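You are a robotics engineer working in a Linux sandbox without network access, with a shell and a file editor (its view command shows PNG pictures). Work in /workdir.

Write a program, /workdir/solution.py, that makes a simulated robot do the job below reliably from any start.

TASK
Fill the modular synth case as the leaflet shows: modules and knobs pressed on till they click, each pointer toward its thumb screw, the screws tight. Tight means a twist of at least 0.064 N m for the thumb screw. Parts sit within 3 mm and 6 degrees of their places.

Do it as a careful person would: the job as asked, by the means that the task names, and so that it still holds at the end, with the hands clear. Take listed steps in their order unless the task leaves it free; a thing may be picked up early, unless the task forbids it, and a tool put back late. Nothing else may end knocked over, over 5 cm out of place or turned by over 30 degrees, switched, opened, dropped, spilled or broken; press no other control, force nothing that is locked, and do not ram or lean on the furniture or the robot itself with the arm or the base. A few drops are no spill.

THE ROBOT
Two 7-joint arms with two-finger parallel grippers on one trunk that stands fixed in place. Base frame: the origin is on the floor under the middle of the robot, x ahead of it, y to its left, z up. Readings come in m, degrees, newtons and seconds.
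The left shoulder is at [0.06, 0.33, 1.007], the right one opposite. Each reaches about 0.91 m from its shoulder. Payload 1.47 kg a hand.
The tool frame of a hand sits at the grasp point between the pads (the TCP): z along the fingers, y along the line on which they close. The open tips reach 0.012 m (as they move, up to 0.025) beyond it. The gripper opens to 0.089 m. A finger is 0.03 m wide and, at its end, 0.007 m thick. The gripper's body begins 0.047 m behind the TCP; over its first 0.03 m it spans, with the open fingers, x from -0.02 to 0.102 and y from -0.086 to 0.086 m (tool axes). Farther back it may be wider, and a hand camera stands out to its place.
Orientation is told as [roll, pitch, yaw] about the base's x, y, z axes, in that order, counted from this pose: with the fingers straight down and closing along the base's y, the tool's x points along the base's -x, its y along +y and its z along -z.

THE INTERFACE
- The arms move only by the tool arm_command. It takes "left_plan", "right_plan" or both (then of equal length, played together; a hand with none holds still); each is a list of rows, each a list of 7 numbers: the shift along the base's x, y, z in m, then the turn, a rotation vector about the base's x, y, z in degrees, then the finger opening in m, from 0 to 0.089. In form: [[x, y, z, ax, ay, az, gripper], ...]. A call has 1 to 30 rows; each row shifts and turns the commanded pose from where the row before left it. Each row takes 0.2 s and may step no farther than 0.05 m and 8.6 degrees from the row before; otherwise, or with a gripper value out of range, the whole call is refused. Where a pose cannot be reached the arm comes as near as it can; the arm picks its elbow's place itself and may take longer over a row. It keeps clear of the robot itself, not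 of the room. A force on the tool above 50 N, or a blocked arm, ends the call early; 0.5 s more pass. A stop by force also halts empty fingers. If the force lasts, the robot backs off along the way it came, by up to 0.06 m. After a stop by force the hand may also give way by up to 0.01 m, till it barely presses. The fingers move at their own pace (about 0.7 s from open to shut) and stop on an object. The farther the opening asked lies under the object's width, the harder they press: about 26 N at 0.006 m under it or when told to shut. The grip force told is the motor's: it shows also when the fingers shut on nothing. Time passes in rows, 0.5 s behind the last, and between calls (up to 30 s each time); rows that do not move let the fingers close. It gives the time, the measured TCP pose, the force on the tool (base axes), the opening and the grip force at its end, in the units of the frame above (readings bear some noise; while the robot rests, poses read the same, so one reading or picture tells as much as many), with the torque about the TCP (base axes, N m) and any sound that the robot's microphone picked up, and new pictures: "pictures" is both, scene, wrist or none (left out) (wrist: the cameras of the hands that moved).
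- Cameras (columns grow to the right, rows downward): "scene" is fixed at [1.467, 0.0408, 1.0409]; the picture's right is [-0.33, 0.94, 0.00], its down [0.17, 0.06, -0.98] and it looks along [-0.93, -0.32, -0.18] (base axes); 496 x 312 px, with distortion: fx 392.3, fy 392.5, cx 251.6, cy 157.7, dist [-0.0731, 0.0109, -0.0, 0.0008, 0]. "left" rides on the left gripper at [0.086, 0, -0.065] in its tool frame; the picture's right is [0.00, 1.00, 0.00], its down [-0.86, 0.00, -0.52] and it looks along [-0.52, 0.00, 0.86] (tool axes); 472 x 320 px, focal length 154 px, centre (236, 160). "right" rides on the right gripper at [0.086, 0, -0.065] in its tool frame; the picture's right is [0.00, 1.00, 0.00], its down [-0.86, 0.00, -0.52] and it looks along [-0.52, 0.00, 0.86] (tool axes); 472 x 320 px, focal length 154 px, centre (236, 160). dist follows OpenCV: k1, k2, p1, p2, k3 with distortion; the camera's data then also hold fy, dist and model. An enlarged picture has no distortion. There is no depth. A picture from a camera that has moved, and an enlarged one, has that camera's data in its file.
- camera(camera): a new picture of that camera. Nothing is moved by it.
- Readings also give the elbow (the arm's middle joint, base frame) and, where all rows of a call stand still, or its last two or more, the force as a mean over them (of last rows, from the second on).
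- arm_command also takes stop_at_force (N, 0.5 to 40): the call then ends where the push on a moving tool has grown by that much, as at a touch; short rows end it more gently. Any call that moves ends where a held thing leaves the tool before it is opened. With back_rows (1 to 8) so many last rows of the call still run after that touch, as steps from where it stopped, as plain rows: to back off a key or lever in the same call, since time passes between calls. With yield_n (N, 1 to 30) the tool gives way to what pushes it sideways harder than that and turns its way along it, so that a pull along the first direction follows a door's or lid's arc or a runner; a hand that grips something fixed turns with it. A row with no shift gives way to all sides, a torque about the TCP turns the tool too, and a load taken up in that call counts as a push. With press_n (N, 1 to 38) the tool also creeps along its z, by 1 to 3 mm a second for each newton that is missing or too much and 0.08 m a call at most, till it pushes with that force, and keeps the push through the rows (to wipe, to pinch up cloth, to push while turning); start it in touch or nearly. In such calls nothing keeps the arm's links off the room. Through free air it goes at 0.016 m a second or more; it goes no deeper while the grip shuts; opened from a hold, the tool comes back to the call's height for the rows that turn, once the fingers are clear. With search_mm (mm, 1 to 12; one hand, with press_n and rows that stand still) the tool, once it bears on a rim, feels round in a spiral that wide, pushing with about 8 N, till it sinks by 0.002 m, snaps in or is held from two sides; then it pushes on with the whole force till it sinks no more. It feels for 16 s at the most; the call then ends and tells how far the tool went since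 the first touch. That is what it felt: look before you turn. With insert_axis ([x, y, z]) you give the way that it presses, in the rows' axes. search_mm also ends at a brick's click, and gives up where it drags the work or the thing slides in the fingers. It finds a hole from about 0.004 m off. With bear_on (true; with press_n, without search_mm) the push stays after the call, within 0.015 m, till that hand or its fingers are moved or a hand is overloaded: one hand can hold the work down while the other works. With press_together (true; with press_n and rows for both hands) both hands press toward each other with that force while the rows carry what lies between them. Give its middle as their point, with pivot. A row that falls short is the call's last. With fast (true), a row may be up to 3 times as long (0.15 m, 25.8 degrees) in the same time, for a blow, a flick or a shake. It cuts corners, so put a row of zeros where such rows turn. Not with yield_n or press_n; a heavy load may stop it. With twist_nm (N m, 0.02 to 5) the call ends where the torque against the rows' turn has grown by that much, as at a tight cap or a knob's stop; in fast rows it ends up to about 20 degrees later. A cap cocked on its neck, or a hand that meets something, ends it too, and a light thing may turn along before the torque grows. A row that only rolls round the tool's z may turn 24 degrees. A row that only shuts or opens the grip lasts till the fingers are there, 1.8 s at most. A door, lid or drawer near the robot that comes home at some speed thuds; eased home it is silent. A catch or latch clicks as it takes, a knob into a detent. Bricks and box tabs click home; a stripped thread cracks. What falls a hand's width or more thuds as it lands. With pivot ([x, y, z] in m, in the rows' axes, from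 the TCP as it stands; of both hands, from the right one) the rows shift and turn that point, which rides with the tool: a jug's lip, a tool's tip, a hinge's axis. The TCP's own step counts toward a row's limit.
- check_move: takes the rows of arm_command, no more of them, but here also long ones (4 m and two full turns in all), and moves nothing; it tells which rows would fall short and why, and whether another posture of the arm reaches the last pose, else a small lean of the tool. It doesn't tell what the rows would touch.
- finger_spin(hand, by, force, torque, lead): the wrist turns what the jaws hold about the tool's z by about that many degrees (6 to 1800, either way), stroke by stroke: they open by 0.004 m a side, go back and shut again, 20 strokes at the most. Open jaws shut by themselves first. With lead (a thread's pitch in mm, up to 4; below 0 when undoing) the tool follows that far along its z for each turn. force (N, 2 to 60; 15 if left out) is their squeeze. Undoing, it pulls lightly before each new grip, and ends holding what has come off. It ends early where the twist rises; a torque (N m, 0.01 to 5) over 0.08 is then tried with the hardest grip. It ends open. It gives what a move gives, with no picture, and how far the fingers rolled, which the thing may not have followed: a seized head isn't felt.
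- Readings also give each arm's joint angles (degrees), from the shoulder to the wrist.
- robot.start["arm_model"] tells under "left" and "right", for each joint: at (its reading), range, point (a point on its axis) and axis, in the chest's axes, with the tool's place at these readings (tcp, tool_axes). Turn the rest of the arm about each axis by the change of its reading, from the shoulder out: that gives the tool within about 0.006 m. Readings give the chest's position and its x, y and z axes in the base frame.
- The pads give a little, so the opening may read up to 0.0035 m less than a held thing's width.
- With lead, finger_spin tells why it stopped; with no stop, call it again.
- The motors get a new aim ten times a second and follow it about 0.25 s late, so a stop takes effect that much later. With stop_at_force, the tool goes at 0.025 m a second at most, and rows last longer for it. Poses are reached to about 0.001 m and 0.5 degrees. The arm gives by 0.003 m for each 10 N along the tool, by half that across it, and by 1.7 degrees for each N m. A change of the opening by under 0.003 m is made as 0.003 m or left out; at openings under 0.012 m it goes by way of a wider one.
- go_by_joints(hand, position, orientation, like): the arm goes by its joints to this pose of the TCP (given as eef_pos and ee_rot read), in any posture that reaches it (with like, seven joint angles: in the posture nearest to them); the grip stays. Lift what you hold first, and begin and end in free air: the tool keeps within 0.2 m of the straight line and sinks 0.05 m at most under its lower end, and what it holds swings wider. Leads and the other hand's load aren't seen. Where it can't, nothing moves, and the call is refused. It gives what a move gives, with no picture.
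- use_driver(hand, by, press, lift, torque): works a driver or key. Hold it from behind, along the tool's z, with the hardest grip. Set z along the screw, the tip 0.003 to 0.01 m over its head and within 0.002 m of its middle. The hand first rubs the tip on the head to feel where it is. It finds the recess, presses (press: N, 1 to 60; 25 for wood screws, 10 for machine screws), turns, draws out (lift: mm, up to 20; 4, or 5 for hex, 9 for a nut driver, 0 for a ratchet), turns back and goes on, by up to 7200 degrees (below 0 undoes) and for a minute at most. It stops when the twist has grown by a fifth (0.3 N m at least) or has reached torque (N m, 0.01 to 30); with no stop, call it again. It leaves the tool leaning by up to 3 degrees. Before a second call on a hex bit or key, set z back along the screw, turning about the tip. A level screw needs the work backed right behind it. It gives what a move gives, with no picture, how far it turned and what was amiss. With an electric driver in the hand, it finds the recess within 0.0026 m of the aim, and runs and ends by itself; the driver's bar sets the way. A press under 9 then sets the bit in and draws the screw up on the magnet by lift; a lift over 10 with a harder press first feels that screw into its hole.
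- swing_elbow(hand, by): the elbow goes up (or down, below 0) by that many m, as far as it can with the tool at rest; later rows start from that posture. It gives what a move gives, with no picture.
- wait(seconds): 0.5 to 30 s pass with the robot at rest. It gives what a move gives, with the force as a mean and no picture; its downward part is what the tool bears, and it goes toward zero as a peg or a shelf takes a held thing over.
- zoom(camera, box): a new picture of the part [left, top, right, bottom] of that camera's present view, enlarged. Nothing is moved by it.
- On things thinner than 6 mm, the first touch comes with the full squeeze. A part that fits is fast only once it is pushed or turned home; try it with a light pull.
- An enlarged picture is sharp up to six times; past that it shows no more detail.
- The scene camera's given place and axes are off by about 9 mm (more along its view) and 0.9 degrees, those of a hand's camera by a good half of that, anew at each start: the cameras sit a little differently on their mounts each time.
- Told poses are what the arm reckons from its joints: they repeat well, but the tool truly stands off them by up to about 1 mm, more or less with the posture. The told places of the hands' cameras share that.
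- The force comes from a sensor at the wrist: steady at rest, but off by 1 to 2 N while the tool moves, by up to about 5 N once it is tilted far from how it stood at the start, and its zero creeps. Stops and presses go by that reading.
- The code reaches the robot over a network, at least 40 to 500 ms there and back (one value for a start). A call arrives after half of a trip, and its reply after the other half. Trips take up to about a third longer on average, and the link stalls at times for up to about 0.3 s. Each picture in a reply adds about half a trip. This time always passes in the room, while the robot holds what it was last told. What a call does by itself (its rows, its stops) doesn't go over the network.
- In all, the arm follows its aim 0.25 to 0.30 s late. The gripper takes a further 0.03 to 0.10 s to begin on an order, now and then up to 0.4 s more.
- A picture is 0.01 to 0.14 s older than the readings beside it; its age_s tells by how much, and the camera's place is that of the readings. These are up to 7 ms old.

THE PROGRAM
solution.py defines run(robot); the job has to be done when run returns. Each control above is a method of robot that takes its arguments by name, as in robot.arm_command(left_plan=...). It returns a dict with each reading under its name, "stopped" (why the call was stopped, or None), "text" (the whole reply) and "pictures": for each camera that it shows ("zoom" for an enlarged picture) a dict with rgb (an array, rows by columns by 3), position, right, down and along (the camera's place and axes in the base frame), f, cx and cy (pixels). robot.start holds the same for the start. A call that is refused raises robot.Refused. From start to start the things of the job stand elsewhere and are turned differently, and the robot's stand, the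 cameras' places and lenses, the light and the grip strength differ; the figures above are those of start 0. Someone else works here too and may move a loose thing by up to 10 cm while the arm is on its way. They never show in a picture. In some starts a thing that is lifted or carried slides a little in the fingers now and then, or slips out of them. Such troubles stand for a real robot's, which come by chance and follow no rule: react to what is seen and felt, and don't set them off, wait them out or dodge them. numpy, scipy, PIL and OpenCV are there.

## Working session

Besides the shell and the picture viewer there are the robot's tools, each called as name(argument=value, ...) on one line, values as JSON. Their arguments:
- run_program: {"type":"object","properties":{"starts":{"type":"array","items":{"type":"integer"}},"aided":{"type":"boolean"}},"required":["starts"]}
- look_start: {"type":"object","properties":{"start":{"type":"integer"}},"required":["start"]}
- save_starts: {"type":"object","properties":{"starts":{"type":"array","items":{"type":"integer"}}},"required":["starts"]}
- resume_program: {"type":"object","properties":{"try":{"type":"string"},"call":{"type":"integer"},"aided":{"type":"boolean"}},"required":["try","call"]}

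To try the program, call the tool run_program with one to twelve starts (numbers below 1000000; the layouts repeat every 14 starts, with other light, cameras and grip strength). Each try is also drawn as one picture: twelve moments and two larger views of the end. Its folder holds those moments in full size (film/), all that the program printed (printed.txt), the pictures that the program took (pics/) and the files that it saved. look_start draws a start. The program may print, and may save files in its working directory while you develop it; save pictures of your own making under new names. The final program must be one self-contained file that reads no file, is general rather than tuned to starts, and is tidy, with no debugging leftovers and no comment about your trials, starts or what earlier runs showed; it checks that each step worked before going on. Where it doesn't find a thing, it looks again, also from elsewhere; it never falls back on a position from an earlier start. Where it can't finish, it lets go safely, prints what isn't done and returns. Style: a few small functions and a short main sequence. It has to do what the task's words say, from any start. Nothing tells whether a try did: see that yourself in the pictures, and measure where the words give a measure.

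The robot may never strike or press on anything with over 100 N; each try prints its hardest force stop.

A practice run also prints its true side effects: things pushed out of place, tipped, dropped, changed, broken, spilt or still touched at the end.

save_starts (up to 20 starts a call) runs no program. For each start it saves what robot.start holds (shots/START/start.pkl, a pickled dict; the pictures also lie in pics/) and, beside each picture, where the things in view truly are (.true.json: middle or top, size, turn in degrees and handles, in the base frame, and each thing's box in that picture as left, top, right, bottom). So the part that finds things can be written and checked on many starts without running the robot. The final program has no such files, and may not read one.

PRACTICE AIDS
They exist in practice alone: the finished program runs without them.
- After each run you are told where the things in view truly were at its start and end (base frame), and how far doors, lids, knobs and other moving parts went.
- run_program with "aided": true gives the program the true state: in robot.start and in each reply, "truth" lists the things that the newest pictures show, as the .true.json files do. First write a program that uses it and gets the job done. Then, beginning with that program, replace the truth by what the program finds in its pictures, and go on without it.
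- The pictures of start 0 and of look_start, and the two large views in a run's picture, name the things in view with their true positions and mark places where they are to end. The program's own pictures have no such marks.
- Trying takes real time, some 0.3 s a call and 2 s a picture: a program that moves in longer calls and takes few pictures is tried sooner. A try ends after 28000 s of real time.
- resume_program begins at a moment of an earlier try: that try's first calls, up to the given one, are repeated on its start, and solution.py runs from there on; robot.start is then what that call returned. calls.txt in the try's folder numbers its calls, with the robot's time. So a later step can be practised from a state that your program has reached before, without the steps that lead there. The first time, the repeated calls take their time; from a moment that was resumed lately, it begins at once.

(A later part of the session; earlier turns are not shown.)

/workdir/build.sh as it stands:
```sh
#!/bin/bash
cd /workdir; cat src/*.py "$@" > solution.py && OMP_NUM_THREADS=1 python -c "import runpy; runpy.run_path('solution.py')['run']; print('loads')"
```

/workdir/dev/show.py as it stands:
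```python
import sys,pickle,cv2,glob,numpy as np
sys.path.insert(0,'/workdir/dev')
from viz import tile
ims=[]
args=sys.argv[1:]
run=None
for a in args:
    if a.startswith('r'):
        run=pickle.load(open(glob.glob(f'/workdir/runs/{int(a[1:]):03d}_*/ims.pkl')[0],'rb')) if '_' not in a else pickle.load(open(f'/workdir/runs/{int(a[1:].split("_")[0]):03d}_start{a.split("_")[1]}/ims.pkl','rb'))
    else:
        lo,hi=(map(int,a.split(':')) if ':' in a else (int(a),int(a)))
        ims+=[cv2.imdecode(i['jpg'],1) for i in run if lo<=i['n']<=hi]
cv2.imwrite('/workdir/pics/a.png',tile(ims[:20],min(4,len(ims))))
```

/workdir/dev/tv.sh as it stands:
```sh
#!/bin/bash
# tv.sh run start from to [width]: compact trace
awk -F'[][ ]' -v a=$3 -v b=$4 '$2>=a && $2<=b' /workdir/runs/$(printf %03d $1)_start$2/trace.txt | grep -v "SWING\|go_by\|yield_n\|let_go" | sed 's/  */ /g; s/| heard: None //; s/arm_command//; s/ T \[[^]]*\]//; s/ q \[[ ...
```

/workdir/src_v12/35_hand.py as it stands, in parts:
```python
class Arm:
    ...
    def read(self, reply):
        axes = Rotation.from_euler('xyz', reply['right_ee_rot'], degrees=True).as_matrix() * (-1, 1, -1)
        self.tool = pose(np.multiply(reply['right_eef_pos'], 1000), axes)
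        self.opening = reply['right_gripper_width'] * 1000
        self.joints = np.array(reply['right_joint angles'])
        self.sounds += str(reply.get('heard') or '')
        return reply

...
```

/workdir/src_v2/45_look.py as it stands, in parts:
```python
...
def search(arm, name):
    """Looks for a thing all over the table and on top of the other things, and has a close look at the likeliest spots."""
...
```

run_program(starts=[808,812,813,815,817,819,820,824], aided=false)

```text
start 808: the program ran to its end; ended at 1799 s after 891 calls; force stops 0; side effects: none; picture: runs/050_start808/film.png
truly, at the start (base frame, m): modular synth case middle [0.748, -0.183, 0.752], turned -74.0 degrees; oscillator module middle [0.575, -0.165, 0.756], turned -164.0 degrees; noise module middle [0.911, -0.333, 0.756], turned -170.0 degrees; filter module middle [0.48, -0.261, 0.756], turned 175.0 degrees; thumb screw middle [0.784, -0.342, 0.738], turned -92.0 degrees; thumb screw middle [0.486, -0.443, 0.738], turned 58.0 degrees; thumb screw middle [0.416, -0.295, 0.738], turned 70.0 degrees; blue knob middle [0.436, -0.161, 0.738], turned -79.0 degrees; red knob middle [0.682, -0.382, 0.738], turned 86.0 degrees; screw block middle [0.525, -0.372, 0.738], turned 180.0 degrees; modular synth leaflet middle [0.69, -0.584, 0.863], turned 180.0 degrees
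truly, at the end (base frame, m): modular synth case middle [0.685, -0.175, 0.752], turned -75.0 degrees; oscillator module middle [0.673, -0.13, 0.764], turned -75.0 degrees; noise module middle [0.686, -0.179, 0.764], turned -75.0 degrees; filter module middle [0.698, -0.224, 0.764], turned -75.0 degrees; thumb screw middle [0.74, -0.165, 0.773], turned -178.0 degrees; thumb screw middle [0.727, -0.116, 0.773], turned 92.0 degrees; thumb screw middle [0.752, -0.209, 0.773], turned 88.0 degrees; blue knob middle [0.691, -0.126, 0.781], turned -76.0 degrees; red knob middle [0.716, -0.219, 0.781], turned -77.0 degrees; screw block middle [0.524, -0.374, 0.738], turned 180.0 degrees
{'oscillator': [-0.6, 0.5, 0.3], 'noise': [-0.1, 0.1, 0.0], 'filter': [0.1, -0.2, -0.4], 'screw 1': [0.8, 0.9, 0.9], 'screw 2': [1.1, -0.6, 0.6], 'screw 3': [0.7, 0.3, -0.7], 'blue knob': [0.8, -0.1, -0.9], 'red knob': [0.5, -1.3, -1.6]}
troubles: ['[282] DROP scr', '[282] dropped', '[329] a move was stopped in row 4 : the held thing left the tool', '[490] DROP scr', '[490] dropped', '[708] DROP blu', '[708] dropped', '[753] the blue knob did not get on its shaft', '[827] DROP red', '[827] dropped'] clock 1798.8 calls 891
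MB 581

start 812: the program ran to its end; ended at 590 s after 320 calls; force stops 0; side effects: none; picture: runs/050_start812/film.png
truly, at the start (base frame, m): modular synth case middle [0.758, -0.198, 0.752], turned -63.0 degrees; oscillator module middle [0.587, -0.245, 0.756], turned -178.0 degrees; noise module middle [0.921, -0.282, 0.756], turned 174.0 degrees; filter module middle [0.479, -0.23, 0.756], turned -155.0 degrees; thumb screw middle [0.628, -0.421, 0.738], turned -29.0 degrees; thumb screw middle [0.679, -0.392, 0.738], turned 66.0 degrees; thumb screw middle [0.578, -0.42, 0.738], turned 106.0 degrees; blue knob middle [0.499, -0.454, 0.738], turned 6.0 degrees; red knob middle [0.422, -0.411, 0.738], turned -91.0 degrees; screw block middle [0.525, -0.372, 0.738], turned 180.0 degrees; modular synth leaflet middle [0.693, -0.582, 0.863], turned -180.0 degrees
truly, at the end (base frame, m): modular synth case middle [0.704, -0.065, 0.752], turned -66.0 degrees; oscillator module middle [0.685, -0.023, 0.765], turned -65.0 degrees; noise module middle [0.823, -0.26, 0.756], turned 119.0 degrees; filter module middle [0.479, -0.23, 0.756], turned -155.0 degrees; thumb screw middle [0.628, -0.421, 0.738], turned -29.0 degrees; thumb screw middle [0.679, -0.392, 0.738], turned 66.0 degrees; thumb screw middle [0.578, -0.42, 0.738], turned 106.0 degrees; blue knob middle [0.499, -0.454, 0.738], turned 6.0 degrees; red knob middle [0.422, -0.411, 0.738], turned -91.0 degrees; screw block middle [0.525, -0.372, 0.738], turned 180.0 degrees
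Stopped, as a move was stopped in row 5 (right hand): the held thing left the tool; the commanded pose is now the measured one. Not done: noise, filter, screw 1, screw 2, screw 3, blue knob, red knob
{'oscillator': [0.3, 0.2, 0.3]}
troubles: ['[122] a move was stopped in row 1 : the held thing left the tool', '[142] a move was stopped in row 1 : the held thing left the tool', '[158] the noise is no longer where it was', '[213] a move was stopped in row 10 : the held thing left the tool', '[246] a move was stopped in row 7 : the held thing left the tool', '[293] a move was stopped in row 6 : the held thing left the tool', '[313] a move was stopped in row 5 : the held thing left the tool'] clock 589.4 calls 320
MB 214

start 813: the program ran to its end; ended at 2389 s after 952 calls; force stops 0; side effects: none; picture: runs/050_start813/film.png
truly, at the start (base frame, m): modular synth case middle [0.744, -0.173, 0.752], turned -169.0 degrees; oscillator module middle [0.559, -0.116, 0.756], turned -179.0 degrees; noise module middle [0.93, -0.301, 0.756], turned -180.0 degrees; filter module middle [0.486, -0.121, 0.756], turned -180.0 degrees; thumb screw middle [0.475, -0.331, 0.738], turned 64.0 degrees; thumb screw middle [0.589, -0.328, 0.738], turned -140.0 degrees; thumb screw middle [0.528, -0.02, 0.738], turned -18.0 degrees; blue knob middle [0.772, -0.345, 0.738], turned -62.0 degrees; red knob middle [0.708, -0.346, 0.738], turned 49.0 degrees; screw block middle [0.525, -0.272, 0.738], turned 180.0 degrees; modular synth leaflet middle [0.69, -0.484, 0.863], turned 180.0 degrees
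truly, at the end (base frame, m): modular synth case middle [0.704, -0.17, 0.752], turned -176.0 degrees; oscillator module middle [0.75, -0.166, 0.764], turned -176.0 degrees; noise module middle [0.699, -0.17, 0.764], turned -176.0 degrees; filter module middle [0.654, -0.174, 0.764], turned -176.0 degrees; thumb screw middle [0.704, -0.226, 0.773], turned 96.0 degrees; thumb screw middle [0.754, -0.222, 0.773], turned 92.0 degrees; thumb screw middle [0.658, -0.229, 0.773], turned 71.0 degrees; blue knob middle [0.751, -0.184, 0.781], turned -176.0 degrees; red knob middle [0.655, -0.192, 0.781], turned -176.0 degrees; screw block middle [0.525, -0.272, 0.738], turned -180.0 degrees; modular synth leaflet middle [0.69, -0.484, 0.863], turned 180.0 degrees
{'oscillator': [-0.3, 0.1, -0.4], 'noise': [0.0, -0.2, 0.0], 'filter': [0.8, 0.4, -0.0], 'screw 1': [1.5, -0.6, -1.1], 'screw 2': [1.4, -0.3, 0.5], 'screw 3': [0.6, -0.1, 0.7], 'blue knob': [0.2, 0.2, -0.5], 'red knob': [0.5, 0.4, -0.5]}
troubles: ['[458] DROP scr', '[458] dropped', '[663] DROP blu', '[663] dropped', '[889] DROP red', '[889] dropped'] clock 2389.1 calls 952
MB 576

start 815: the program ran to its end; ended at 2215 s after 949 calls; force stops 0; side effects: none; picture: runs/050_start815/film.png
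truly, at the start (base frame, m): modular synth case middle [0.741, -0.107, 0.752], turned 2.0 degrees; oscillator module middle [0.569, -0.068, 0.756], turned -177.0 degrees; noise module middle [0.71, -0.235, 0.75], turned 87.0 degrees; filter module middle [0.489, -0.065, 0.756], turned -176.0 degrees; thumb screw middle [0.832, -0.312, 0.738], turned -153.0 degrees; thumb screw middle [0.56, -0.341, 0.738], turned -165.0 degrees; thumb screw middle [0.471, -0.328, 0.738], turned -176.0 degrees; blue knob middle [0.441, -0.37, 0.738], turned 97.0 degrees; red knob middle [0.722, -0.298, 0.738], turned 63.0 degrees; screw block middle [0.525, -0.272, 0.738], turned 180.0 degrees; modular synth leaflet middle [0.69, -0.484, 0.863], turned 180.0 degrees
truly, at the end (base frame, m): modular synth case middle [0.661, -0.123, 0.752], turned 1.0 degrees; oscillator module middle [0.616, -0.124, 0.764], turned 1.0 degrees; noise module middle [0.666, -0.123, 0.764], turned 1.0 degrees; filter module middle [0.712, -0.123, 0.764], turned 1.0 degrees; thumb screw middle [0.615, -0.068, 0.773], turned 126.0 degrees; thumb screw middle [0.711, -0.067, 0.773], turned 36.0 degrees; thumb screw middle [0.666, -0.067, 0.773], turned 118.0 degrees; blue knob middle [0.615, -0.106, 0.781], turned 1.0 degrees; red knob middle [0.712, -0.105, 0.781], turned 1.0 degrees; screw block middle [0.525, -0.273, 0.738], turned 180.0 degrees; modular synth leaflet middle [0.69, -0.484, 0.863], turned 180.0 degrees
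{'oscillator': [0.1, -0.1, 0.1], 'noise': [0.3, -0.3, -0.5], 'filter': [0.3, 0.1, 0.7], 'screw 1': [0.3, 0.8, 0.9], 'screw 2': [1.6, 0.1, -0.9], 'screw 3': [1.3, 0.5, 1.3], 'blue knob': [0.2, -0.2, 0.1], 'red knob': [0.3, -0.8, -0.2]}
troubles: ['[252] DROP scr', '[252] dropped', '[387] DROP scr', '[387] dropped', '[493] DROP scr', '[493] dropped', '[780] DROP blu', '[780] dropped', '[873] DROP red', '[873] dropped'] clock 2214.6 calls 949
MB 621

start 817: the program ran to its end; ended at 2349 s after 1082 calls; force stops 1, the hardest at 50 N; side effects: none; picture: runs/050_start817/film.png
truly, at the start (base frame, m): modular synth case middle [0.702, -0.209, 0.752], turned -97.0 degrees; oscillator module middle [0.558, -0.258, 0.756], turned 178.0 degrees; noise module middle [0.906, -0.16, 0.75], turned 165.0 degrees; filter module middle [0.457, -0.199, 0.756], turned -157.0 degrees; thumb screw middle [0.438, -0.4, 0.738], turned 27.0 degrees; thumb screw middle [0.47, -0.304, 0.738], turned -146.0 degrees; thumb screw middle [0.729, -0.389, 0.738], turned 85.0 degrees; blue knob middle [0.49, -0.42, 0.738], turned 94.0 degrees; red knob middle [0.573, -0.455, 0.738], turned 151.0 degrees; screw block middle [0.525, -0.372, 0.738], turned 180.0 degrees; modular synth leaflet middle [0.69, -0.584, 0.863], turned 180.0 degrees
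truly, at the end (base frame, m): modular synth case middle [0.684, -0.21, 0.752], turned -98.0 degrees; oscillator module middle [0.691, -0.165, 0.764], turned -97.0 degrees; noise module middle [0.684, -0.215, 0.764], turned -97.0 degrees; filter module middle [0.678, -0.261, 0.764], turned -98.0 degrees; thumb screw middle [0.733, -0.268, 0.773], turned 26.0 degrees; thumb screw middle [0.739, -0.223, 0.773], turned 99.0 degrees; thumb screw middle [0.746, -0.172, 0.773], turned 127.0 degrees; blue knob middle [0.709, -0.167, 0.781], turned -97.0 degrees; red knob middle [0.696, -0.263, 0.781], turned -98.0 degrees; screw block middle [0.526, -0.372, 0.738], turned -179.0 degrees
{'oscillator': [-0.1, 0.5, 0.2], 'noise': [0.3, 0.3, 0.7], 'filter': [-0.1, 0.7, 0.3], 'screw 1': [1.0, 0.2, -0.4], 'screw 2': [0.0, -0.2, 0.3], 'screw 3': [0.7, -1.2, 0.8], 'blue knob': [0.8, -0.1, 0.4], 'red knob': [1.4, -1.3, 0.4]}
troubles: ['[463] DROP scr', '[463] dropped', '[650] DROP scr', '[650] dropped', '[807] DROP blu', '[807] dropped', '[982] DROP red', '[982] dropped'] clock 2348.5 calls 1082
MB 608

start 819: the program ran to its end; ended at 1988 s after 957 calls; force stops 0; side effects: none; picture: runs/050_start819/film.png
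truly, at the start (base frame, m): modular synth case middle [0.77, -0.239, 0.752], turned -92.0 degrees; oscillator module middle [0.568, -0.139, 0.756], turned 3.0 degrees; noise module middle [0.906, -0.2, 0.75], turned -7.0 degrees; filter module middle [0.471, -0.165, 0.756], turned 165.0 degrees; thumb screw middle [0.478, -0.323, 0.738], turned 15.0 degrees; thumb screw middle [0.631, -0.186, 0.738], turned 101.0 degrees; thumb screw middle [0.69, -0.072, 0.738], turned 136.0 degrees; blue knob middle [0.521, -0.347, 0.738], turned 7.0 degrees; red knob middle [0.665, -0.142, 0.738], turned -16.0 degrees; screw block middle [0.525, -0.272, 0.738], turned 180.0 degrees; modular synth leaflet middle [0.69, -0.484, 0.863], turned 180.0 degrees
truly, at the end (base frame, m): modular synth case middle [0.691, -0.252, 0.752], turned -92.0 degrees; oscillator module middle [0.692, -0.206, 0.764], turned -92.0 degrees; noise module middle [0.691, -0.257, 0.764], turned -92.0 degrees; filter module middle [0.689, -0.303, 0.764], turned -92.0 degrees; thumb screw middle [0.747, -0.259, 0.773], turned 2.0 degrees; thumb screw middle [0.748, -0.208, 0.773], turned 2.0 degrees; thumb screw middle [0.745, -0.305, 0.773], turned 86.0 degrees; blue knob middle [0.71, -0.207, 0.781], turned -91.0 degrees; red knob middle [0.707, -0.303, 0.781], turned -94.0 degrees; screw block middle [0.524, -0.273, 0.738], turned 180.0 degrees; modular synth leaflet middle [0.69, -0.484, 0.863], turned 180.0 degrees
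{'oscillator': [0.0, -0.1, 0.1], 'noise': [-0.5, 0.1, 0.2], 'filter': [-0.0, 0.3, 0.3], 'screw 1': [0.3, -0.3, 1.2], 'screw 2': [0.8, 0.0, 0.7], 'screw 3': [0.8, -0.2, -0.6], 'blue knob': [0.3, -0.2, 0.4], 'red knob': [0.7, -1.3, -2.0]}
troubles: ['[275] the screw 2 is no longer where it was', '[334] DROP scr', '[334] dropped', '[511] DROP red', '[511] dropped', '[691] DROP blu', '[691] dropped'] clock 1988.3 calls 957
MB 599

start 820: the program ran to its end; ended at 2031 s after 849 calls; force stops 0; side effects: none; picture: runs/050_start820/film.png
truly, at the start (base frame, m): modular synth case middle [0.726, -0.079, 0.752], turned 77.0 degrees; oscillator module middle [0.583, -0.073, 0.756], turned 176.0 degrees; noise module middle [0.87, -0.296, 0.75], turned 112.0 degrees; filter module middle [0.458, -0.156, 0.756], turned 170.0 degrees; thumb screw middle [0.556, 0.036, 0.738], turned 178.0 degrees; thumb screw middle [0.632, -0.282, 0.738], turned -8.0 degrees; thumb screw middle [0.761, -0.349, 0.738], turned -48.0 degrees; blue knob middle [0.726, -0.268, 0.738], turned 171.0 degrees; red knob middle [0.626, -0.339, 0.738], turned 124.0 degrees; screw block middle [0.525, -0.272, 0.738], turned 180.0 degrees
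truly, at the end (base frame, m): modular synth case middle [0.726, -0.08, 0.752], turned 77.0 degrees; oscillator module middle [0.716, -0.124, 0.764], turned 78.0 degrees; noise module middle [0.727, -0.074, 0.765], turned 77.0 degrees; filter module middle [0.737, -0.03, 0.764], turned 77.0 degrees; thumb screw middle [0.673, -0.063, 0.773], turned 108.0 degrees; thumb screw middle [0.661, -0.112, 0.773], turned 124.0 degrees; thumb screw middle [0.683, -0.018, 0.773], turned -177.0 degrees; blue knob middle [0.699, -0.121, 0.781], turned 77.0 degrees; red knob middle [0.72, -0.026, 0.781], turned 77.0 degrees; screw block middle [0.525, -0.272, 0.738], turned -180.0 degrees; modular synth leaflet middle [0.7, -0.484, 0.863], turned 180.0 degrees
{'oscillator': [-0.3, -0.1, 0.1], 'noise': [0.1, 1.3, 0.1], 'filter': [0.1, 0.2, 0.2], 'screw 1': [1.0, -0.1, 0.2], 'screw 2': [0.3, 0.3, 0.1], 'screw 3': [0.6, 0.2, 0.1], 'blue knob': [1.6, -0.0, 0.2], 'red knob': [0.9, 0.5, -0.4]}
troubles: ['[264] DROP scr', '[264] dropped', '[306] a move was stopped in row 5 : the held thing left the tool', '[415] a move was stopped in row 4 : the held thing left the tool', '[718] DROP blu', '[718] dropped', '[787] DROP red', '[787] dropped'] clock 2030.5 calls 849
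MB 603

start 824: the program ran to its end; ended at 2239 s after 1002 calls; force stops 1, the hardest at 50 N; side effects: none; picture: runs/050_start824/film.png
truly, at the start (base frame, m): modular synth case middle [0.806, 0.0, 0.752], turned -16.0 degrees; oscillator module middle [0.61, 0.059, 0.756], turned -5.0 degrees; noise module middle [0.758, -0.179, 0.75], turned -84.0 degrees; filter module middle [0.492, 0.069, 0.756], turned -27.0 degrees; thumb screw middle [0.619, -0.159, 0.738], turned -10.0 degrees; thumb screw middle [0.567, -0.109, 0.738], turned 11.0 degrees; thumb screw middle [0.633, -0.227, 0.738], turned -41.0 degrees; blue knob middle [0.431, -0.086, 0.738], turned 108.0 degrees; red knob middle [0.623, -0.094, 0.738], turned -123.0 degrees; screw block middle [0.525, -0.172, 0.738], turned 180.0 degrees; modular synth leaflet middle [0.69, -0.384, 0.863], turned 180.0 degrees
truly, at the end (base frame, m): modular synth case middle [0.568, 0.034, 0.752], turned -19.0 degrees; oscillator module middle [0.525, 0.049, 0.764], turned -19.0 degrees; noise module middle [0.573, 0.033, 0.764], turned -19.0 degrees; filter module middle [0.617, 0.018, 0.764], turned -19.0 degrees; thumb screw middle [0.543, 0.102, 0.773], turned -63.0 degrees; thumb screw middle [0.591, 0.086, 0.773], turned 107.0 degrees; thumb screw middle [0.634, 0.071, 0.773], turned -13.0 degrees; blue knob middle [0.531, 0.066, 0.781], turned -20.0 degrees; red knob middle [0.623, 0.035, 0.781], turned -19.0 degrees; screw block middle [0.525, -0.172, 0.738], turned -180.0 degrees; modular synth leaflet middle [0.69, -0.384, 0.863], turned 180.0 degrees
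{'oscillator': [0.3, -0.1, -0.0], 'noise': [0.1, -0.2, -0.2], 'filter': [0.4, -0.1, -0.0], 'screw 1': [1.1, 0.2, 0.7], 'screw 2': [1.5, 0.4, 0.6], 'screw 3': [-0.3, 1.0, 0.4], 'blue knob': [0.3, 0.5, -0.0], 'red knob': [0.2, 1.4, 0.3]}
troubles: ['[213] the filter did not click', '[331] DROP scr', '[331] dropped', '[496] DROP scr', '[496] dropped', '[729] DROP blu', '[729] dropped', '[946] DROP red', '[946] dropped'] clock 2239.1 calls 1002
MB 593
```

```bash
cd /workdir; dev/tv.sh 50 812 84 320 190 | grep -v SWING | grep -v "locate case\|fit .* case\|plug_in"
```

```text
[87] fit 98 oscillator held 0.89 [ 737. -155.8 819.9] d [-0.1 0.4 0.9 -0. 0. 0. ]
[92] fit 100 oscillator held 0.89 [ 736.9 -157.4 809.9] d [ 0. -0. 0.1 -0. 0.1 -0. ]
[94] *  {'stop_at_force': 3} | stop:  11 : touch F [1.5, 0.4, -5.0] p [0.7197, -0.1668, 0.8022] w 0.012
[95] *  {'stop_at_force': 25} | stop:  8 : touch | heard: snap F [-1.3, -0.6, -0.7] p [0.7199, -0.1672, 0.7958] w 0.012
[98] sits_well oscillator
[105] locate oscillator
[107] fit 102 oscillator 0.97 [ 737.1 -156.9 762.4] d [ 0.3 0.2 -0.1 0. -0. 0.3]
[109] locate noise
[112] fit 104 noise 0.88 [ 921.3 -282.4 754.4] d [-1.1 0.1 -0. -0. -0. -1.4]
[112] plan noise w12 c0.23 t45@-6 > t45@-0 table [ 610.8 -251.3 792.4] False 32.5s
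[117] fit 105 noise 0.96 [ 921. -282.1 754.4] d [-0.3 0.3 -0.1 -0. 0. -0.1]
[122] *  {} | stop:  1 : the held thing left the tool F [-1.0, -2.2, -0.1] p [0.915, -0.2609, 0.8194] w 0.0
[122] !! TROUBLE a move was  1 (right hand): the held thing left the tool; the commanded pose is now the measured one
[122] recover
[130] locate noise
[133] fit 107 noise 0.89 [ 921.1 -282.1 754.4] d [ 0.4 -0.7 0.4 -0.4 -0.1 0.1]
[133] plan noise w12 c0.23 t45@-6 > t45@-0 table [ 610.8 -251.3 792.4] False 4.0s
[138] fit 108 noise 0.97 [ 920.9 -282.4 754.5] d [-0.2 -0.4 0. -0. 0. -0. ]
[142] *  {} | stop:  1 : the held thing left the tool F [-1.4, -2.4, -0.1] p [0.9151, -0.2618, 0.8144] w 0.0
[142] !! TROUBLE a move was  1 (right hand): the held thing left the tool; the commanded pose is now the measured one
[142] recover
[150] locate noise
[153] fit 110 noise 0.90 [ 921.3 -282.1 754.4] d [ 0.3 0.4 0.1 0. -0. 0.2]
[153] plan noise w12 c0.23 t45@-6 > t45@-0 table [ 610.8 -251.3 792.4] False 4.4s
[158] fit 111 noise 0.33 [ 921.5 -281.3 754.4] d [ 0.2 0.8 -0. -0. -0. 0.3]
[158] !! TROUBLE the noise is no longer where it was
[158] recover
[166] locate noise
[169] fit 113 noise 0.49 [ 920.7 -296.7 753.9] d [ -0.6 -14.6 -0.5 -0. 0. 179.8]
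[173] fit 114 noise 0.50 [ 921.4 -297.3 754.1] d [ 0.1 -15.2 -0.3 -0. 0. 178.8]
[173] fit 115 noise 0.87 [ 916.7 -336.5 754.3] d [ -4.5 -54.4 -0.1 0.1 0.1 0.1]
[173] draw_case
[179] fit 116 oscillator 0.86 [ 736.9 -157.4 762.4] d [-0.6 -0.4 0. -0. 0. -0.1]
[182] *  {} | stop: F [4.8, -8.4, -0.1] p [0.6778, -0.1215, 0.7973] w 0.026
[184] *  {'stop_at_force': 25} | stop:  6 : touch F [-0.4, -0.6, -0.1] p [0.6785, -0.1221, 0.7963] w 0.026
[191] locate noise
[194] fit 118 noise 0.87 [ 916.6 -336.3 754.4] d [-0.2 0.2 0.1 -0.1 -0.1 -0.1]
[194] plan noise w12 c0.27 t40@-6 > t40@116 case [ 705.4 -174.9 800.8] True 0.3s
[208] fit 119 noise 0.80 [ 918.2 -336.4 754.9] d [ 1.7 -0.1 0.5 -0. -0. -0.2]
[213] *  {} | stop:  10 : the held thing left the tool F [-0.5, -1.8, -0.5] p [0.8972, -0.317, 0.8385] w 0.0
[213] !! TROUBLE a move was  10 (right hand): the held thing left the tool; the commanded pose is now the measured one
[213] recover
[226] locate noise
[230] fit 121 noise 0.99 [ 894.1 -305.1 754.2] d [ 0.5 18.3 -15.1 -20.6 -3.4 16.7]
[230] plan noise w12 c0.32 t35@-14 > t35@116 case [ 705.2 -174.3 801.2] True 0.3s
[240] fit 122 noise 0.87 [ 895.4 -305.8 754.8] d [ 1.3 -0.7 0.6 -0. 0. -0.3]
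[246] *  {} | stop:  7 : the held thing left the tool F [0.1, -1.0, 0.0] p [0.858, -0.2929, 0.8607] w 0.0
[246] !! TROUBLE a move was  7 (right hand): the held thing left the tool; the commanded pose is now the measured one
[246] recover
[256] locate noise
[259] fit 124 noise 1.00 [ 865.5 -269.4 754.3] d [ 16.6 18. -16.9 -26.7 12.4 -14.6]
[259] draw_case
[266] fit 125 oscillator 0.82 [ 697.4 -112.2 762.5] d [-0.2 1.4 0.1 -0. -0. 0.1]
[269] *  {} | stop: F [1.9, -8.5, 0.4] p [0.6662, -0.0295, 0.7986] w 0.012
[271] *  {'stop_at_force': 25} | stop:  6 : touch F [-0.1, 0.6, -0.3] p [0.6662, -0.0298, 0.7983] w 0.012
[280] locate noise
[283] fit 127 noise 0.98 [ 865.2 -269.4 754.5] d [-0.3 0. 0.2 0. 0. -0. ]
[283] plan noise w26 c0.42 t35@9 > t35@120 table [ 580.8 -182.6 792. ] False 11.5s
[288] fit 128 noise 0.99 [ 865. -269.3 754.3] d [-0.2 0.1 -0.2 -0. -0. -0.1]
[293] *  {} | stop:  6 : the held thing left the tool F [-0.8, -1.1, -0.2] p [0.8333, -0.2604, 0.8232] w 0.0
[293] !! TROUBLE a move was  6 (right hand): the held thing left the tool; the commanded pose is now the measured one
[293] recover
[300] locate noise
[302] fit 130 noise 0.95 [ 836.7 -273.6 754.2] d [21.9 0.2 -8.8 8.8 -7.2 -0.6]
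[302] plan noise w26 c0.46 t25@29 > t25@-90 table [ 588.7 -215. 792. ] False 14.0s
[308] fit 131 noise 1.00 [ 835.9 -273.4 754.1] d [-0.8 0.2 -0.1 -0. 0. -0. ]
[313] *  {} | stop:  5 : the held thing left the tool F [-0.5, -0.6, 0.0] p [0.8245, -0.2373, 0.8216] w 0.0
[313] !! TROUBLE a move was  5 (right hand): the held thing left the tool; the commanded pose is now the measured one
[313] recover
```

View /workdir/runs/050_start812/film.png

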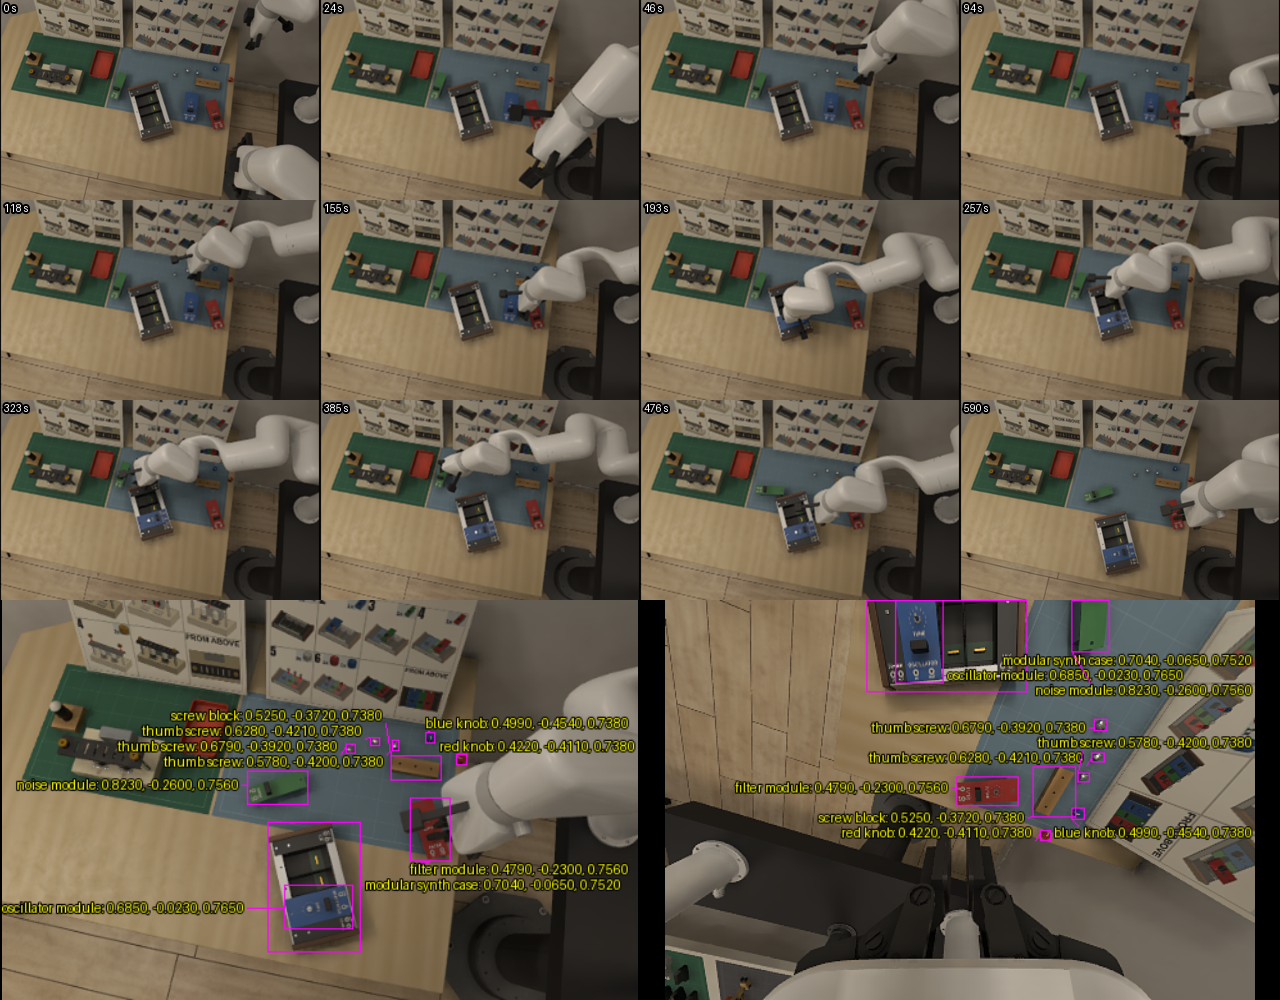

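```bash
cd /workdir; cat > dev/t62.py <<'E'
import re,glob,collections,numpy as np
rows=[]
for f in sorted(glob.glob('/workdir/runs/0[345]*/trace.txt')):
    run=f.split('/')[3]
    if int(run[:3])<33: continue
    L=open(f).read().split('\n');cur=None
    for l in L:
        m=re.search(r'plan (screw \d|\w+ knob|oscillator|noise|filter) w(\d+) c([\d.]+) t(\d+)',l)
        if m: cur=[run,m[1],int(m[2]),float(m[3]),int(m[4]),'ok'];rows.append(cur)
        elif cur and 'DROP' in l: cur[5]='inj';cur=None
        elif cur and 'TROUBLE' in l:
            cur[5]='slip' if 'left the tool' in l or 'slipped' in l else 'sit' if 'sit well in the f' in l else 'gone' if 'no longer' in l else 'other';cur=None
        elif cur and ('let_go' in l): cur=None
for kind,sel in (('module',lambda n:n in('oscillator','noise','filter')),('screw',lambda n:'screw' in n),('knob',lambda n:'knob' in n)):
    print(kind)
    for w in sorted({r[2] for r in rows if sel(r[1])}):
        for lo,hi in ((0,.3),(.3,.4),(.4,.5),(.5,.7),(.7,.85),(.85,1.1)):
            R=[r for r in rows if sel(r[1]) and r[2]==w and lo<=r[3]<hi and r[5] not in('inj','gone')]
            if R: print('  w',w,lo,hi,len(R),dict(collections.Counter(r[5] for r in R)),[r[0][1:3]+'_'+r[0][9:] for r in R if r[5] in('slip','sit')][:9] if kind=='module' else '')
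E
python dev/t62.py; ls runs/050_start812/ runs/050_start812/pics | head -20; python dev/show.py r50_812 105 108 119 122 128 131
```

```text
module
  w 12 0 0.3 98 {'ok': 89, 'other': 4, 'sit': 1, 'slip': 4} ['41_409', '41_427', '50_812', '50_812', '50_812']
  w 12 0.3 0.4 48 {'ok': 44, 'sit': 2, 'other': 1, 'slip': 1} ['40_408', '49_808', '50_812']
  w 12 0.4 0.5 34 {'ok': 33, 'sit': 1} ['45_618']
  w 12 0.5 0.7 156 {'ok': 152, 'slip': 2, 'other': 2} ['46_702', '46_708']
  w 12 0.7 0.85 128 {'ok': 121, 'slip': 2, 'sit': 1, 'other': 4} ['40_406', '45_626', '46_702']
  w 26 0.4 0.5 10 {'ok': 8, 'slip': 2} ['50_812', '50_812']
  w 26 0.5 0.7 13 {'ok': 13} []
  w 26 0.7 0.85 87 {'ok': 83, 'slip': 3, 'other': 1} ['33_203', '41_413', '43_526']
  w 32 0 0.3 3 {'other': 3} []
  w 32 0.3 0.4 2 {'ok': 2} []
  w 32 0.4 0.5 18 {'ok': 18} []
  w 32 0.5 0.7 12 {'ok': 12} []
  w 35 0.3 0.4 1 {'ok': 1} []
  w 35 0.4 0.5 4 {'ok': 2, 'other': 2} []
  w 35 0.5 0.7 4 {'other': 4} []
  w 45 0.3 0.4 1 {'other': 1} []
  w 45 0.4 0.5 3 {'ok': 3} []
  w 55 0.3 0.4 3 {'ok': 3} []
  w 55 0.4 0.5 2 {'ok': 2} []
screw
  w 16 0.3 0.4 386 {'ok': 353, 'slip': 11, 'other': 22} 
  w 16 0.4 0.5 9 {'ok': 6, 'other': 1, 'slip': 2} 
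  w 16 0.5 0.7 380 {'ok': 370, 'other': 6, 'slip': 4} 
  w 16 0.7 0.85 5 {'ok': 5} 
  w 16 0.85 1.1 87 {'ok': 83, 'other': 2, 'slip': 2} 
  w 21 0 0.3 5 {'ok': 5} 
  w 21 0.3 0.4 8 {'ok': 7, 'other': 1} 
knob
  w 17 0 0.3 2 {'ok': 2} 
  w 17 0.5 0.7 1 {'other': 1} 
  w 20 0 0.3 5 {'ok': 5} 
  w 20 0.4 0.5 30 {'ok': 27, 'slip': 1, 'other': 2} 
  w 20 0.5 0.7 32 {'ok': 30, 'other': 2} 
  w 20 0.7 0.85 241 {'ok': 218, 'sit': 6, 'other': 16, 'slip': 1} 
  w 20 0.85 1.1 4 {'ok': 4} 
runs/050_start812/:
calls.txt
film
film.png
ims.pkl
pics
printed.txt
solution.py
surveys.pkl
trace.txt

runs/050_start812/pics:
000_left.json
000_left.png
000_right.json
000_right.png
000_scene.json
000_scene.png
021_zoom.json
021_zoom.png
```

View /workdir/pics/a.png

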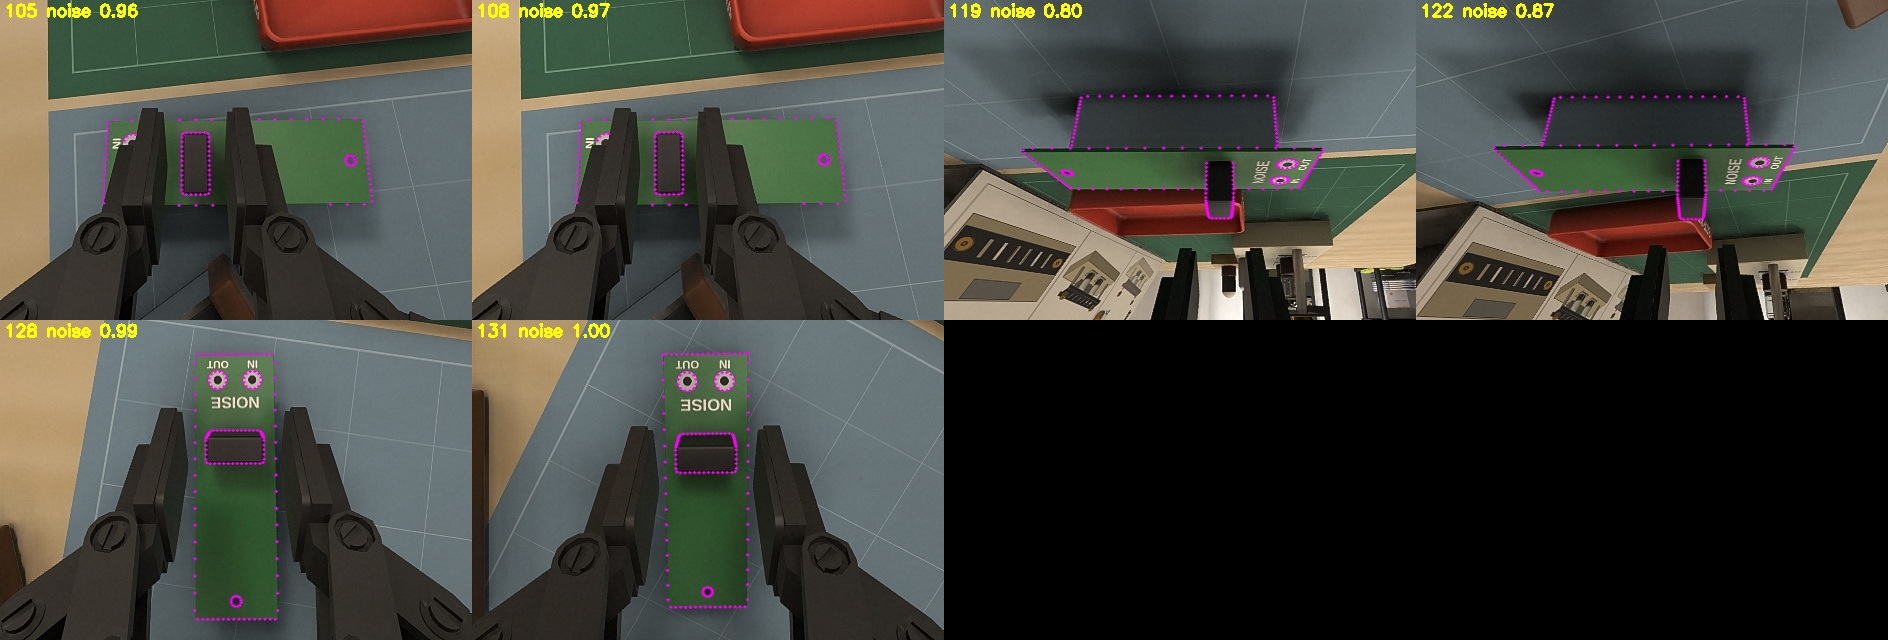

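```bash
cd /workdir; sed -n '115,123p' runs/050_start812/calls.txt; cat > dev/probe2.py <<'E'
import numpy as np, cv2
def run(robot):
    S = robot.start; ims = []
    def tell(tag, r):
        print(tag, 'grip', r.get('right_grip_force'), 'w', r.get('right_gripper_width'), 'F', r.get('right_contact_force'), 'T', r.get('right_torque'), 'p', r.get('right_eef_pos'), r.get('stopped'))
        p = robot.zoom(camera='right', box=[118, 60, 354, 220])['pictures']['zoom']['rgb'].copy()
        cv2.putText(p, tag, (4, 16), 0, .55, (255, 255, 0), 2); ims.append(p)
    tell('start', S)
    tell('up5', robot.arm_command(right_plan=[[0, 0, .005, 0, 0, 0, 0]]))
    tell('up15', robot.arm_command(right_plan=[[0, 0, .005, 0, 0, 0, 0]] * 2))
    for k in range(3): tell(f'wait{k}', robot.wait(seconds=2))
    for k in range(2): tell(f'side{k}', robot.arm_command(right_plan=[[-.005, 0, 0.003, 0, 0, 0, 0]] * 4))
    cv2.imwrite('probe.png', np.vstack([np.hstack(ims[:4]), np.hstack(ims[4:])])[..., ::-1])
E
cp dev/probe2.py solution.py
```

```text
115 232.7 s arm_command
116 234.4 s arm_command
117 234.6 s zoom
118 237.6 s arm_command
119 238.7 s arm_command
120 240.3 s arm_command
121 242.0 s arm_command
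122 243.0 s arm_command
123 244.1 s arm_command
```

resume_program(try="050_start812", call=119)

```text
start 812: the program ran to its end; ended at 255 s after 15 calls; force stops 0; side effects: module noise is still touched; picture: runs/051_start812/film.png
truly, at the start (base frame, m): modular synth case middle [0.758, -0.198, 0.752], turned -63.0 degrees; oscillator module middle [0.587, -0.245, 0.756], turned -178.0 degrees; noise module middle [0.921, -0.282, 0.756], turned 174.0 degrees; filter module middle [0.479, -0.23, 0.756], turned -155.0 degrees; thumb screw middle [0.628, -0.421, 0.738], turned -29.0 degrees; thumb screw middle [0.679, -0.392, 0.738], turned 66.0 degrees; thumb screw middle [0.578, -0.42, 0.738], turned 106.0 degrees; blue knob middle [0.499, -0.454, 0.738], turned 6.0 degrees; red knob middle [0.422, -0.411, 0.738], turned -91.0 degrees; screw block middle [0.525, -0.372, 0.738], turned 180.0 degrees; modular synth leaflet middle [0.693, -0.582, 0.863], turned -180.0 degrees
truly, at the end (base frame, m): modular synth case middle [0.758, -0.198, 0.752], turned -63.0 degrees; oscillator module middle [0.738, -0.157, 0.764], turned -63.0 degrees; noise module middle [0.888, -0.282, 0.786], turned 175.0 degrees; filter module middle [0.479, -0.23, 0.756], turned -155.0 degrees; thumb screw middle [0.628, -0.421, 0.738], turned -29.0 degrees; thumb screw middle [0.679, -0.392, 0.738], turned 66.0 degrees; thumb screw middle [0.578, -0.42, 0.738], turned 106.0 degrees; blue knob middle [0.499, -0.454, 0.738], turned 6.0 degrees; red knob middle [0.422, -0.411, 0.738], turned -91.0 degrees; scrap tray middle [1.025, -0.375, 0.742], turned 180.0 degrees; thumb nut middle [1.118, -0.249, 0.842], turned 180.0 degrees; valve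 middle [1.17, -0.249, 0.791], turned 180.0 degrees; valve guard middle [1.2, -0.249, 0.83], turned 180.0 degrees; valve preamp middle [1.2, -0.267, 0.787], turned 180.0 degrees; valve middle [1.23, -0.249, 0.791], turned 180.0 degrees; modular synth leaflet middle [0.693, -0.582, 0.863], turned -180.0 degrees
start grip 28.2 w 0.012 F [-1.3, -2.3, 0.2] T [0.15, -0.13, 0.19] p [0.9155, -0.2615, 0.7928] None
up5 grip 27.4 w 0.012 F [-1.5, -2.2, -0.5] T [0.21, -0.13, 0.19] p [0.9155, -0.2614, 0.7971] None
up15 grip 28.0 w 0.012 F [-1.1, -2.1, -0.6] T [0.2, -0.11, 0.16] p [0.9155, -0.2616, 0.8076] None
wait0 grip 28.3 w 0.012 F [-1.0, -2.0, -0.9] T [0.19, -0.12, 0.17] p [0.9155, -0.2617, 0.8076] None
wait1 grip 28.4 w 0.012 F [-1.1, -2.1, -0.8] T [0.2, -0.12, 0.17] p [0.9155, -0.2617, 0.8076] None
wait2 grip 27.8 w 0.012 F [-1.1, -2.2, -0.7] T [0.21, -0.11, 0.18] p [0.9155, -0.2616, 0.8076] None
side0 grip 28.1 w 0.012 F [-1.4, -2.1, -0.5] T [0.21, -0.12, 0.18] p [0.8954, -0.2615, 0.8195] None
side1 grip 28.1 w 0.012 F [2.6, -2.3, -1.3] T [0.25, -0.39, 0.25] p [0.8767, -0.2616, 0.832] None
```

View /workdir/runs/051_start812/probe.png

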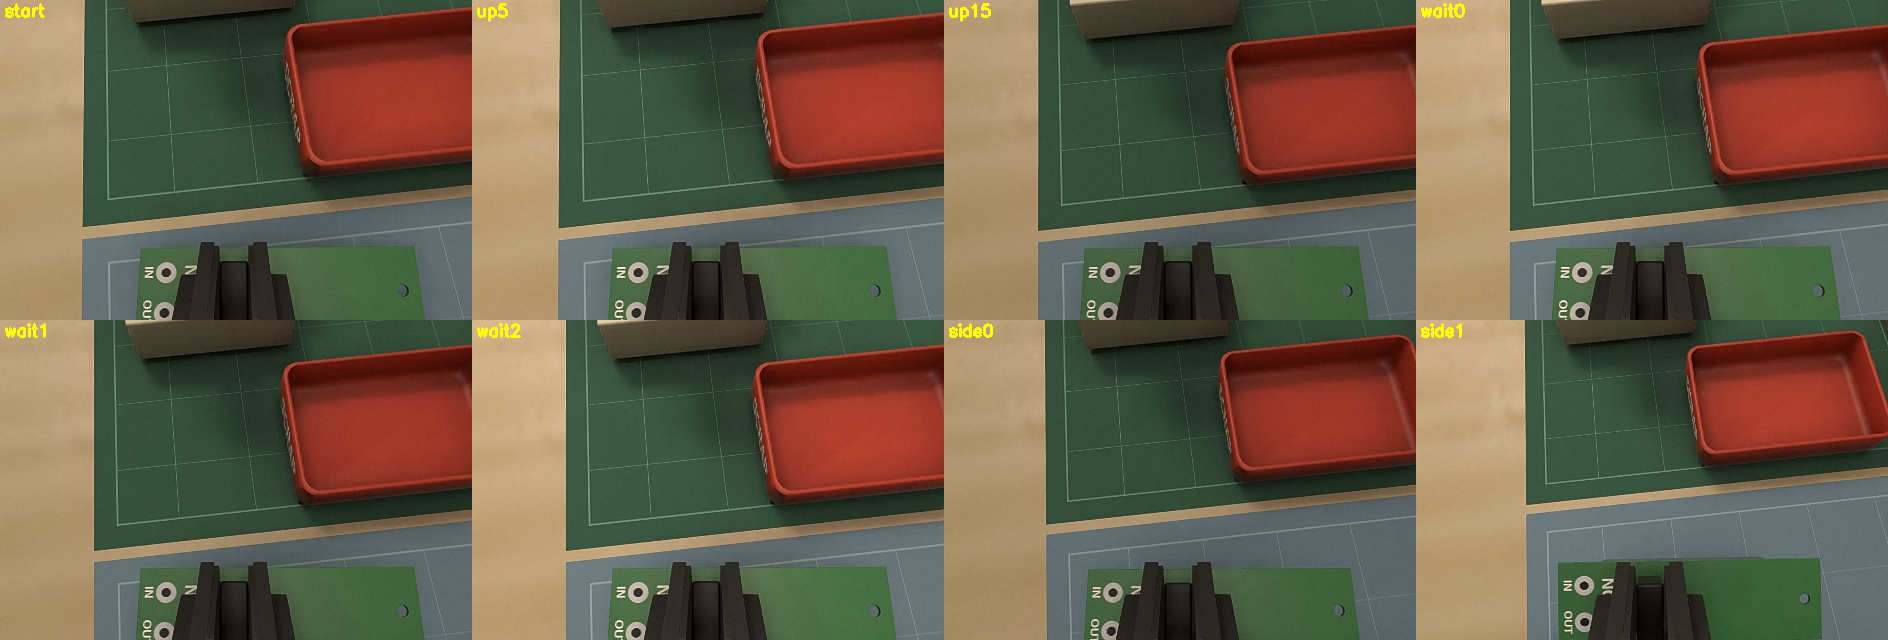

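```bash
cd /workdir; ./build.sh dev/trace.py; grep -E "^\[(11[7-9]|12[0-2]|14[0-2]|21[0-3]|24[2-6]|29[0-3]|31[0-3]) " runs/050_start812/trace.txt | cut -c1-300; for r in 046_start700 034_start308 042_start504; do grep -A7 "plan noise" runs/$r/trace.txt | grep -E "plan|held" | cut -c1-170; done
```

```text
loads
[117 t234]   fit 105 noise  0.96 [ 921.  -282.1  754.4] d [-0.3  0.3 -0.1 -0.   0.  -0.1]
[122 t243]   * arm_command {} | stop: stopped in row 1 : the held thing left the tool | heard: None F [-1.0, -2.2, -0.1] T [0.2, -0.12, 0.19] p [0.915, -0.2609, 0.8194] w 0.0 q [11.3, 73.4, -13.3, 46.5, -0.1, 17.2, 18.8] {}
[122 t243] !! TROUBLE a move was stopped in row 1 (right hand): the held thing left the tool; the commanded pose is now the measured one
[122 t243] recover q [ 11.  73. -13.  46.  -0.  17.  19.]
[142 t277]   * arm_command {} | stop: stopped in row 1 : the held thing left the tool | heard: None F [-1.4, -2.4, -0.1] T [0.22, -0.15, 0.22] p [0.9151, -0.2618, 0.8144] w 0.0 q [11.6, 74.2, -14.2, 45.9, 1.6, 17.0, 17.4] {}
[142 t277] !! TROUBLE a move was stopped in row 1 (right hand): the held thing left the tool; the commanded pose is now the measured one
[142 t277] recover q [ 12.  74. -14.  46.   2.  17.  17.]
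[213 t408]   * arm_command {} | stop: stopped in row 10 : the held thing left the tool | heard: None F [-0.5, -1.8, -0.5] T [0.2, -0.1, 0.13] p [0.8972, -0.317, 0.8385] w 0.0 q [2.3, 69.5, -2.2, 42.5, -2.3, 35.2, -138.8] {}
[213 t408] !! TROUBLE a move was stopped in row 10 (right hand): the held thing left the tool; the commanded pose is now the measured one
[213 t408] recover q [   2.   70.   -2.   42.   -2.   35. -139.]
[246 t462]   * arm_command {} | stop: stopped in row 7 : the held thing left the tool | heard: None F [0.1, -1.0, 0.0] T [0.13, 0.0, 0.03] p [0.858, -0.2929, 0.8607] w 0.0 q [1.3, 65.4, 7.9, 40.6, -16.8, 53.6, -97.0] {}
[246 t462] !! TROUBLE a move was stopped in row 7 (right hand): the held thing left the tool; the commanded pose is now the measured one
[246 t462] recover q [  1.  65.   8.  41. -17.  54. -97.]
[293 t543]   * arm_command {} | stop: stopped in row 6 : the held thing left the tool | heard: None F [-0.8, -1.1, -0.2] T [0.14, -0.12, 0.03] p [0.8333, -0.2604, 0.8232] w 0.0 q [-1.1, 56.7, 8.1, 64.1, 1.6, 35.8, -29.9] {}
[293 t543] !! TROUBLE a move was stopped in row 6 (right hand): the held thing left the tool; the commanded pose is now the measured one
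[293 t543] recover q [ -1.  57.   8.  64.   2.  36. -30.]
[313 t579]   * arm_command {} | stop: stopped in row 5 : the held thing left the tool | heard: None F [-0.5, -0.6, 0.0] T [0.08, -0.04, 0.0] p [0.8245, -0.2373, 0.8216] w 0.0 q [2.8, 59.8, 4.7, 55.7, 4.5, 46.8, -13.6] {}
[313 t579] !! TROUBLE a move was stopped in row 5 (right hand): the held thing left the tool; the commanded pose is now the measured one
[313 t579] recover q [  3.  60.   5.  56.   4.  47. -14.]
[111 t190] plan noise w12 c0.23 t45@-6 > t45@-0 table [ 610.7 -251.2  793.2] False 40.4s
[129 t226]   fit 104 noise held 0.89 [ 619.1 -270.9  780.4] d [ 0.1 -0.4  0.5  1.1 -0.1  0. ]
[141 t243] plan noise w12 c0.75 t0@-89 > t0@-63 case [ 743.2 -211.3  797.6] True 1.1s
[157 t265]   fit 107 noise held 0.94 [ 760.4 -202.3  810.6] d [-0.1  0.5  0.4  0.5  0.3 -0.1]
[160 t267]   fit 109 noise held 0.93 [ 761.6 -201.7  811. ] d [-0.  -0.  -0.  -0.1 -0.  -0. ]
[108 t198] plan noise w12 c0.23 t45@-6 > t45@30 table [ 572.  -182.9  793.6] False 7.7s
[144 t262] plan noise w12 c0.75 t0@-59 > t0@-37 case [ 743.7 -211.7  797.9] True 0.3s
[160 t286]   fit 109 noise held 0.92 [ 761.9 -202.5  831.1] d [-0.1 -0.1  0.1  0.8  0.1  0.2]
[163 t289]   fit 111 noise held 0.94 [ 761.3 -202.4  811.7] d [-0.   0.  -0.   0.2  0.   0. ]
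[129 t229] plan noise w12 c0.23 t45@-6 > t45@-0 table [ 610.8 -251.1  792.5] False 25.3s
[145 t260]   fit 113 noise held 0.94 [ 618.4 -270.8  778.4] d [-0.6 -0.1 -0.7 -0.1 -0.3 -0. ]
[158 t278] plan noise w12 c0.75 t0@-37 > t0@-45 case [ 742.3 -210.2  796.9] True 0.3s
[174 t300]   fit 116 noise held 0.94 [ 760.5 -201.3  808.6] d [ 0.1  0.2 -0.7  0.4  0.7 -0.2]
[179 t304]   fit 118 noise held 0.93 [ 759.7 -201.   810.3] d [ 0.1  0.  -0.1 -0.1 -0.   0. ]
```

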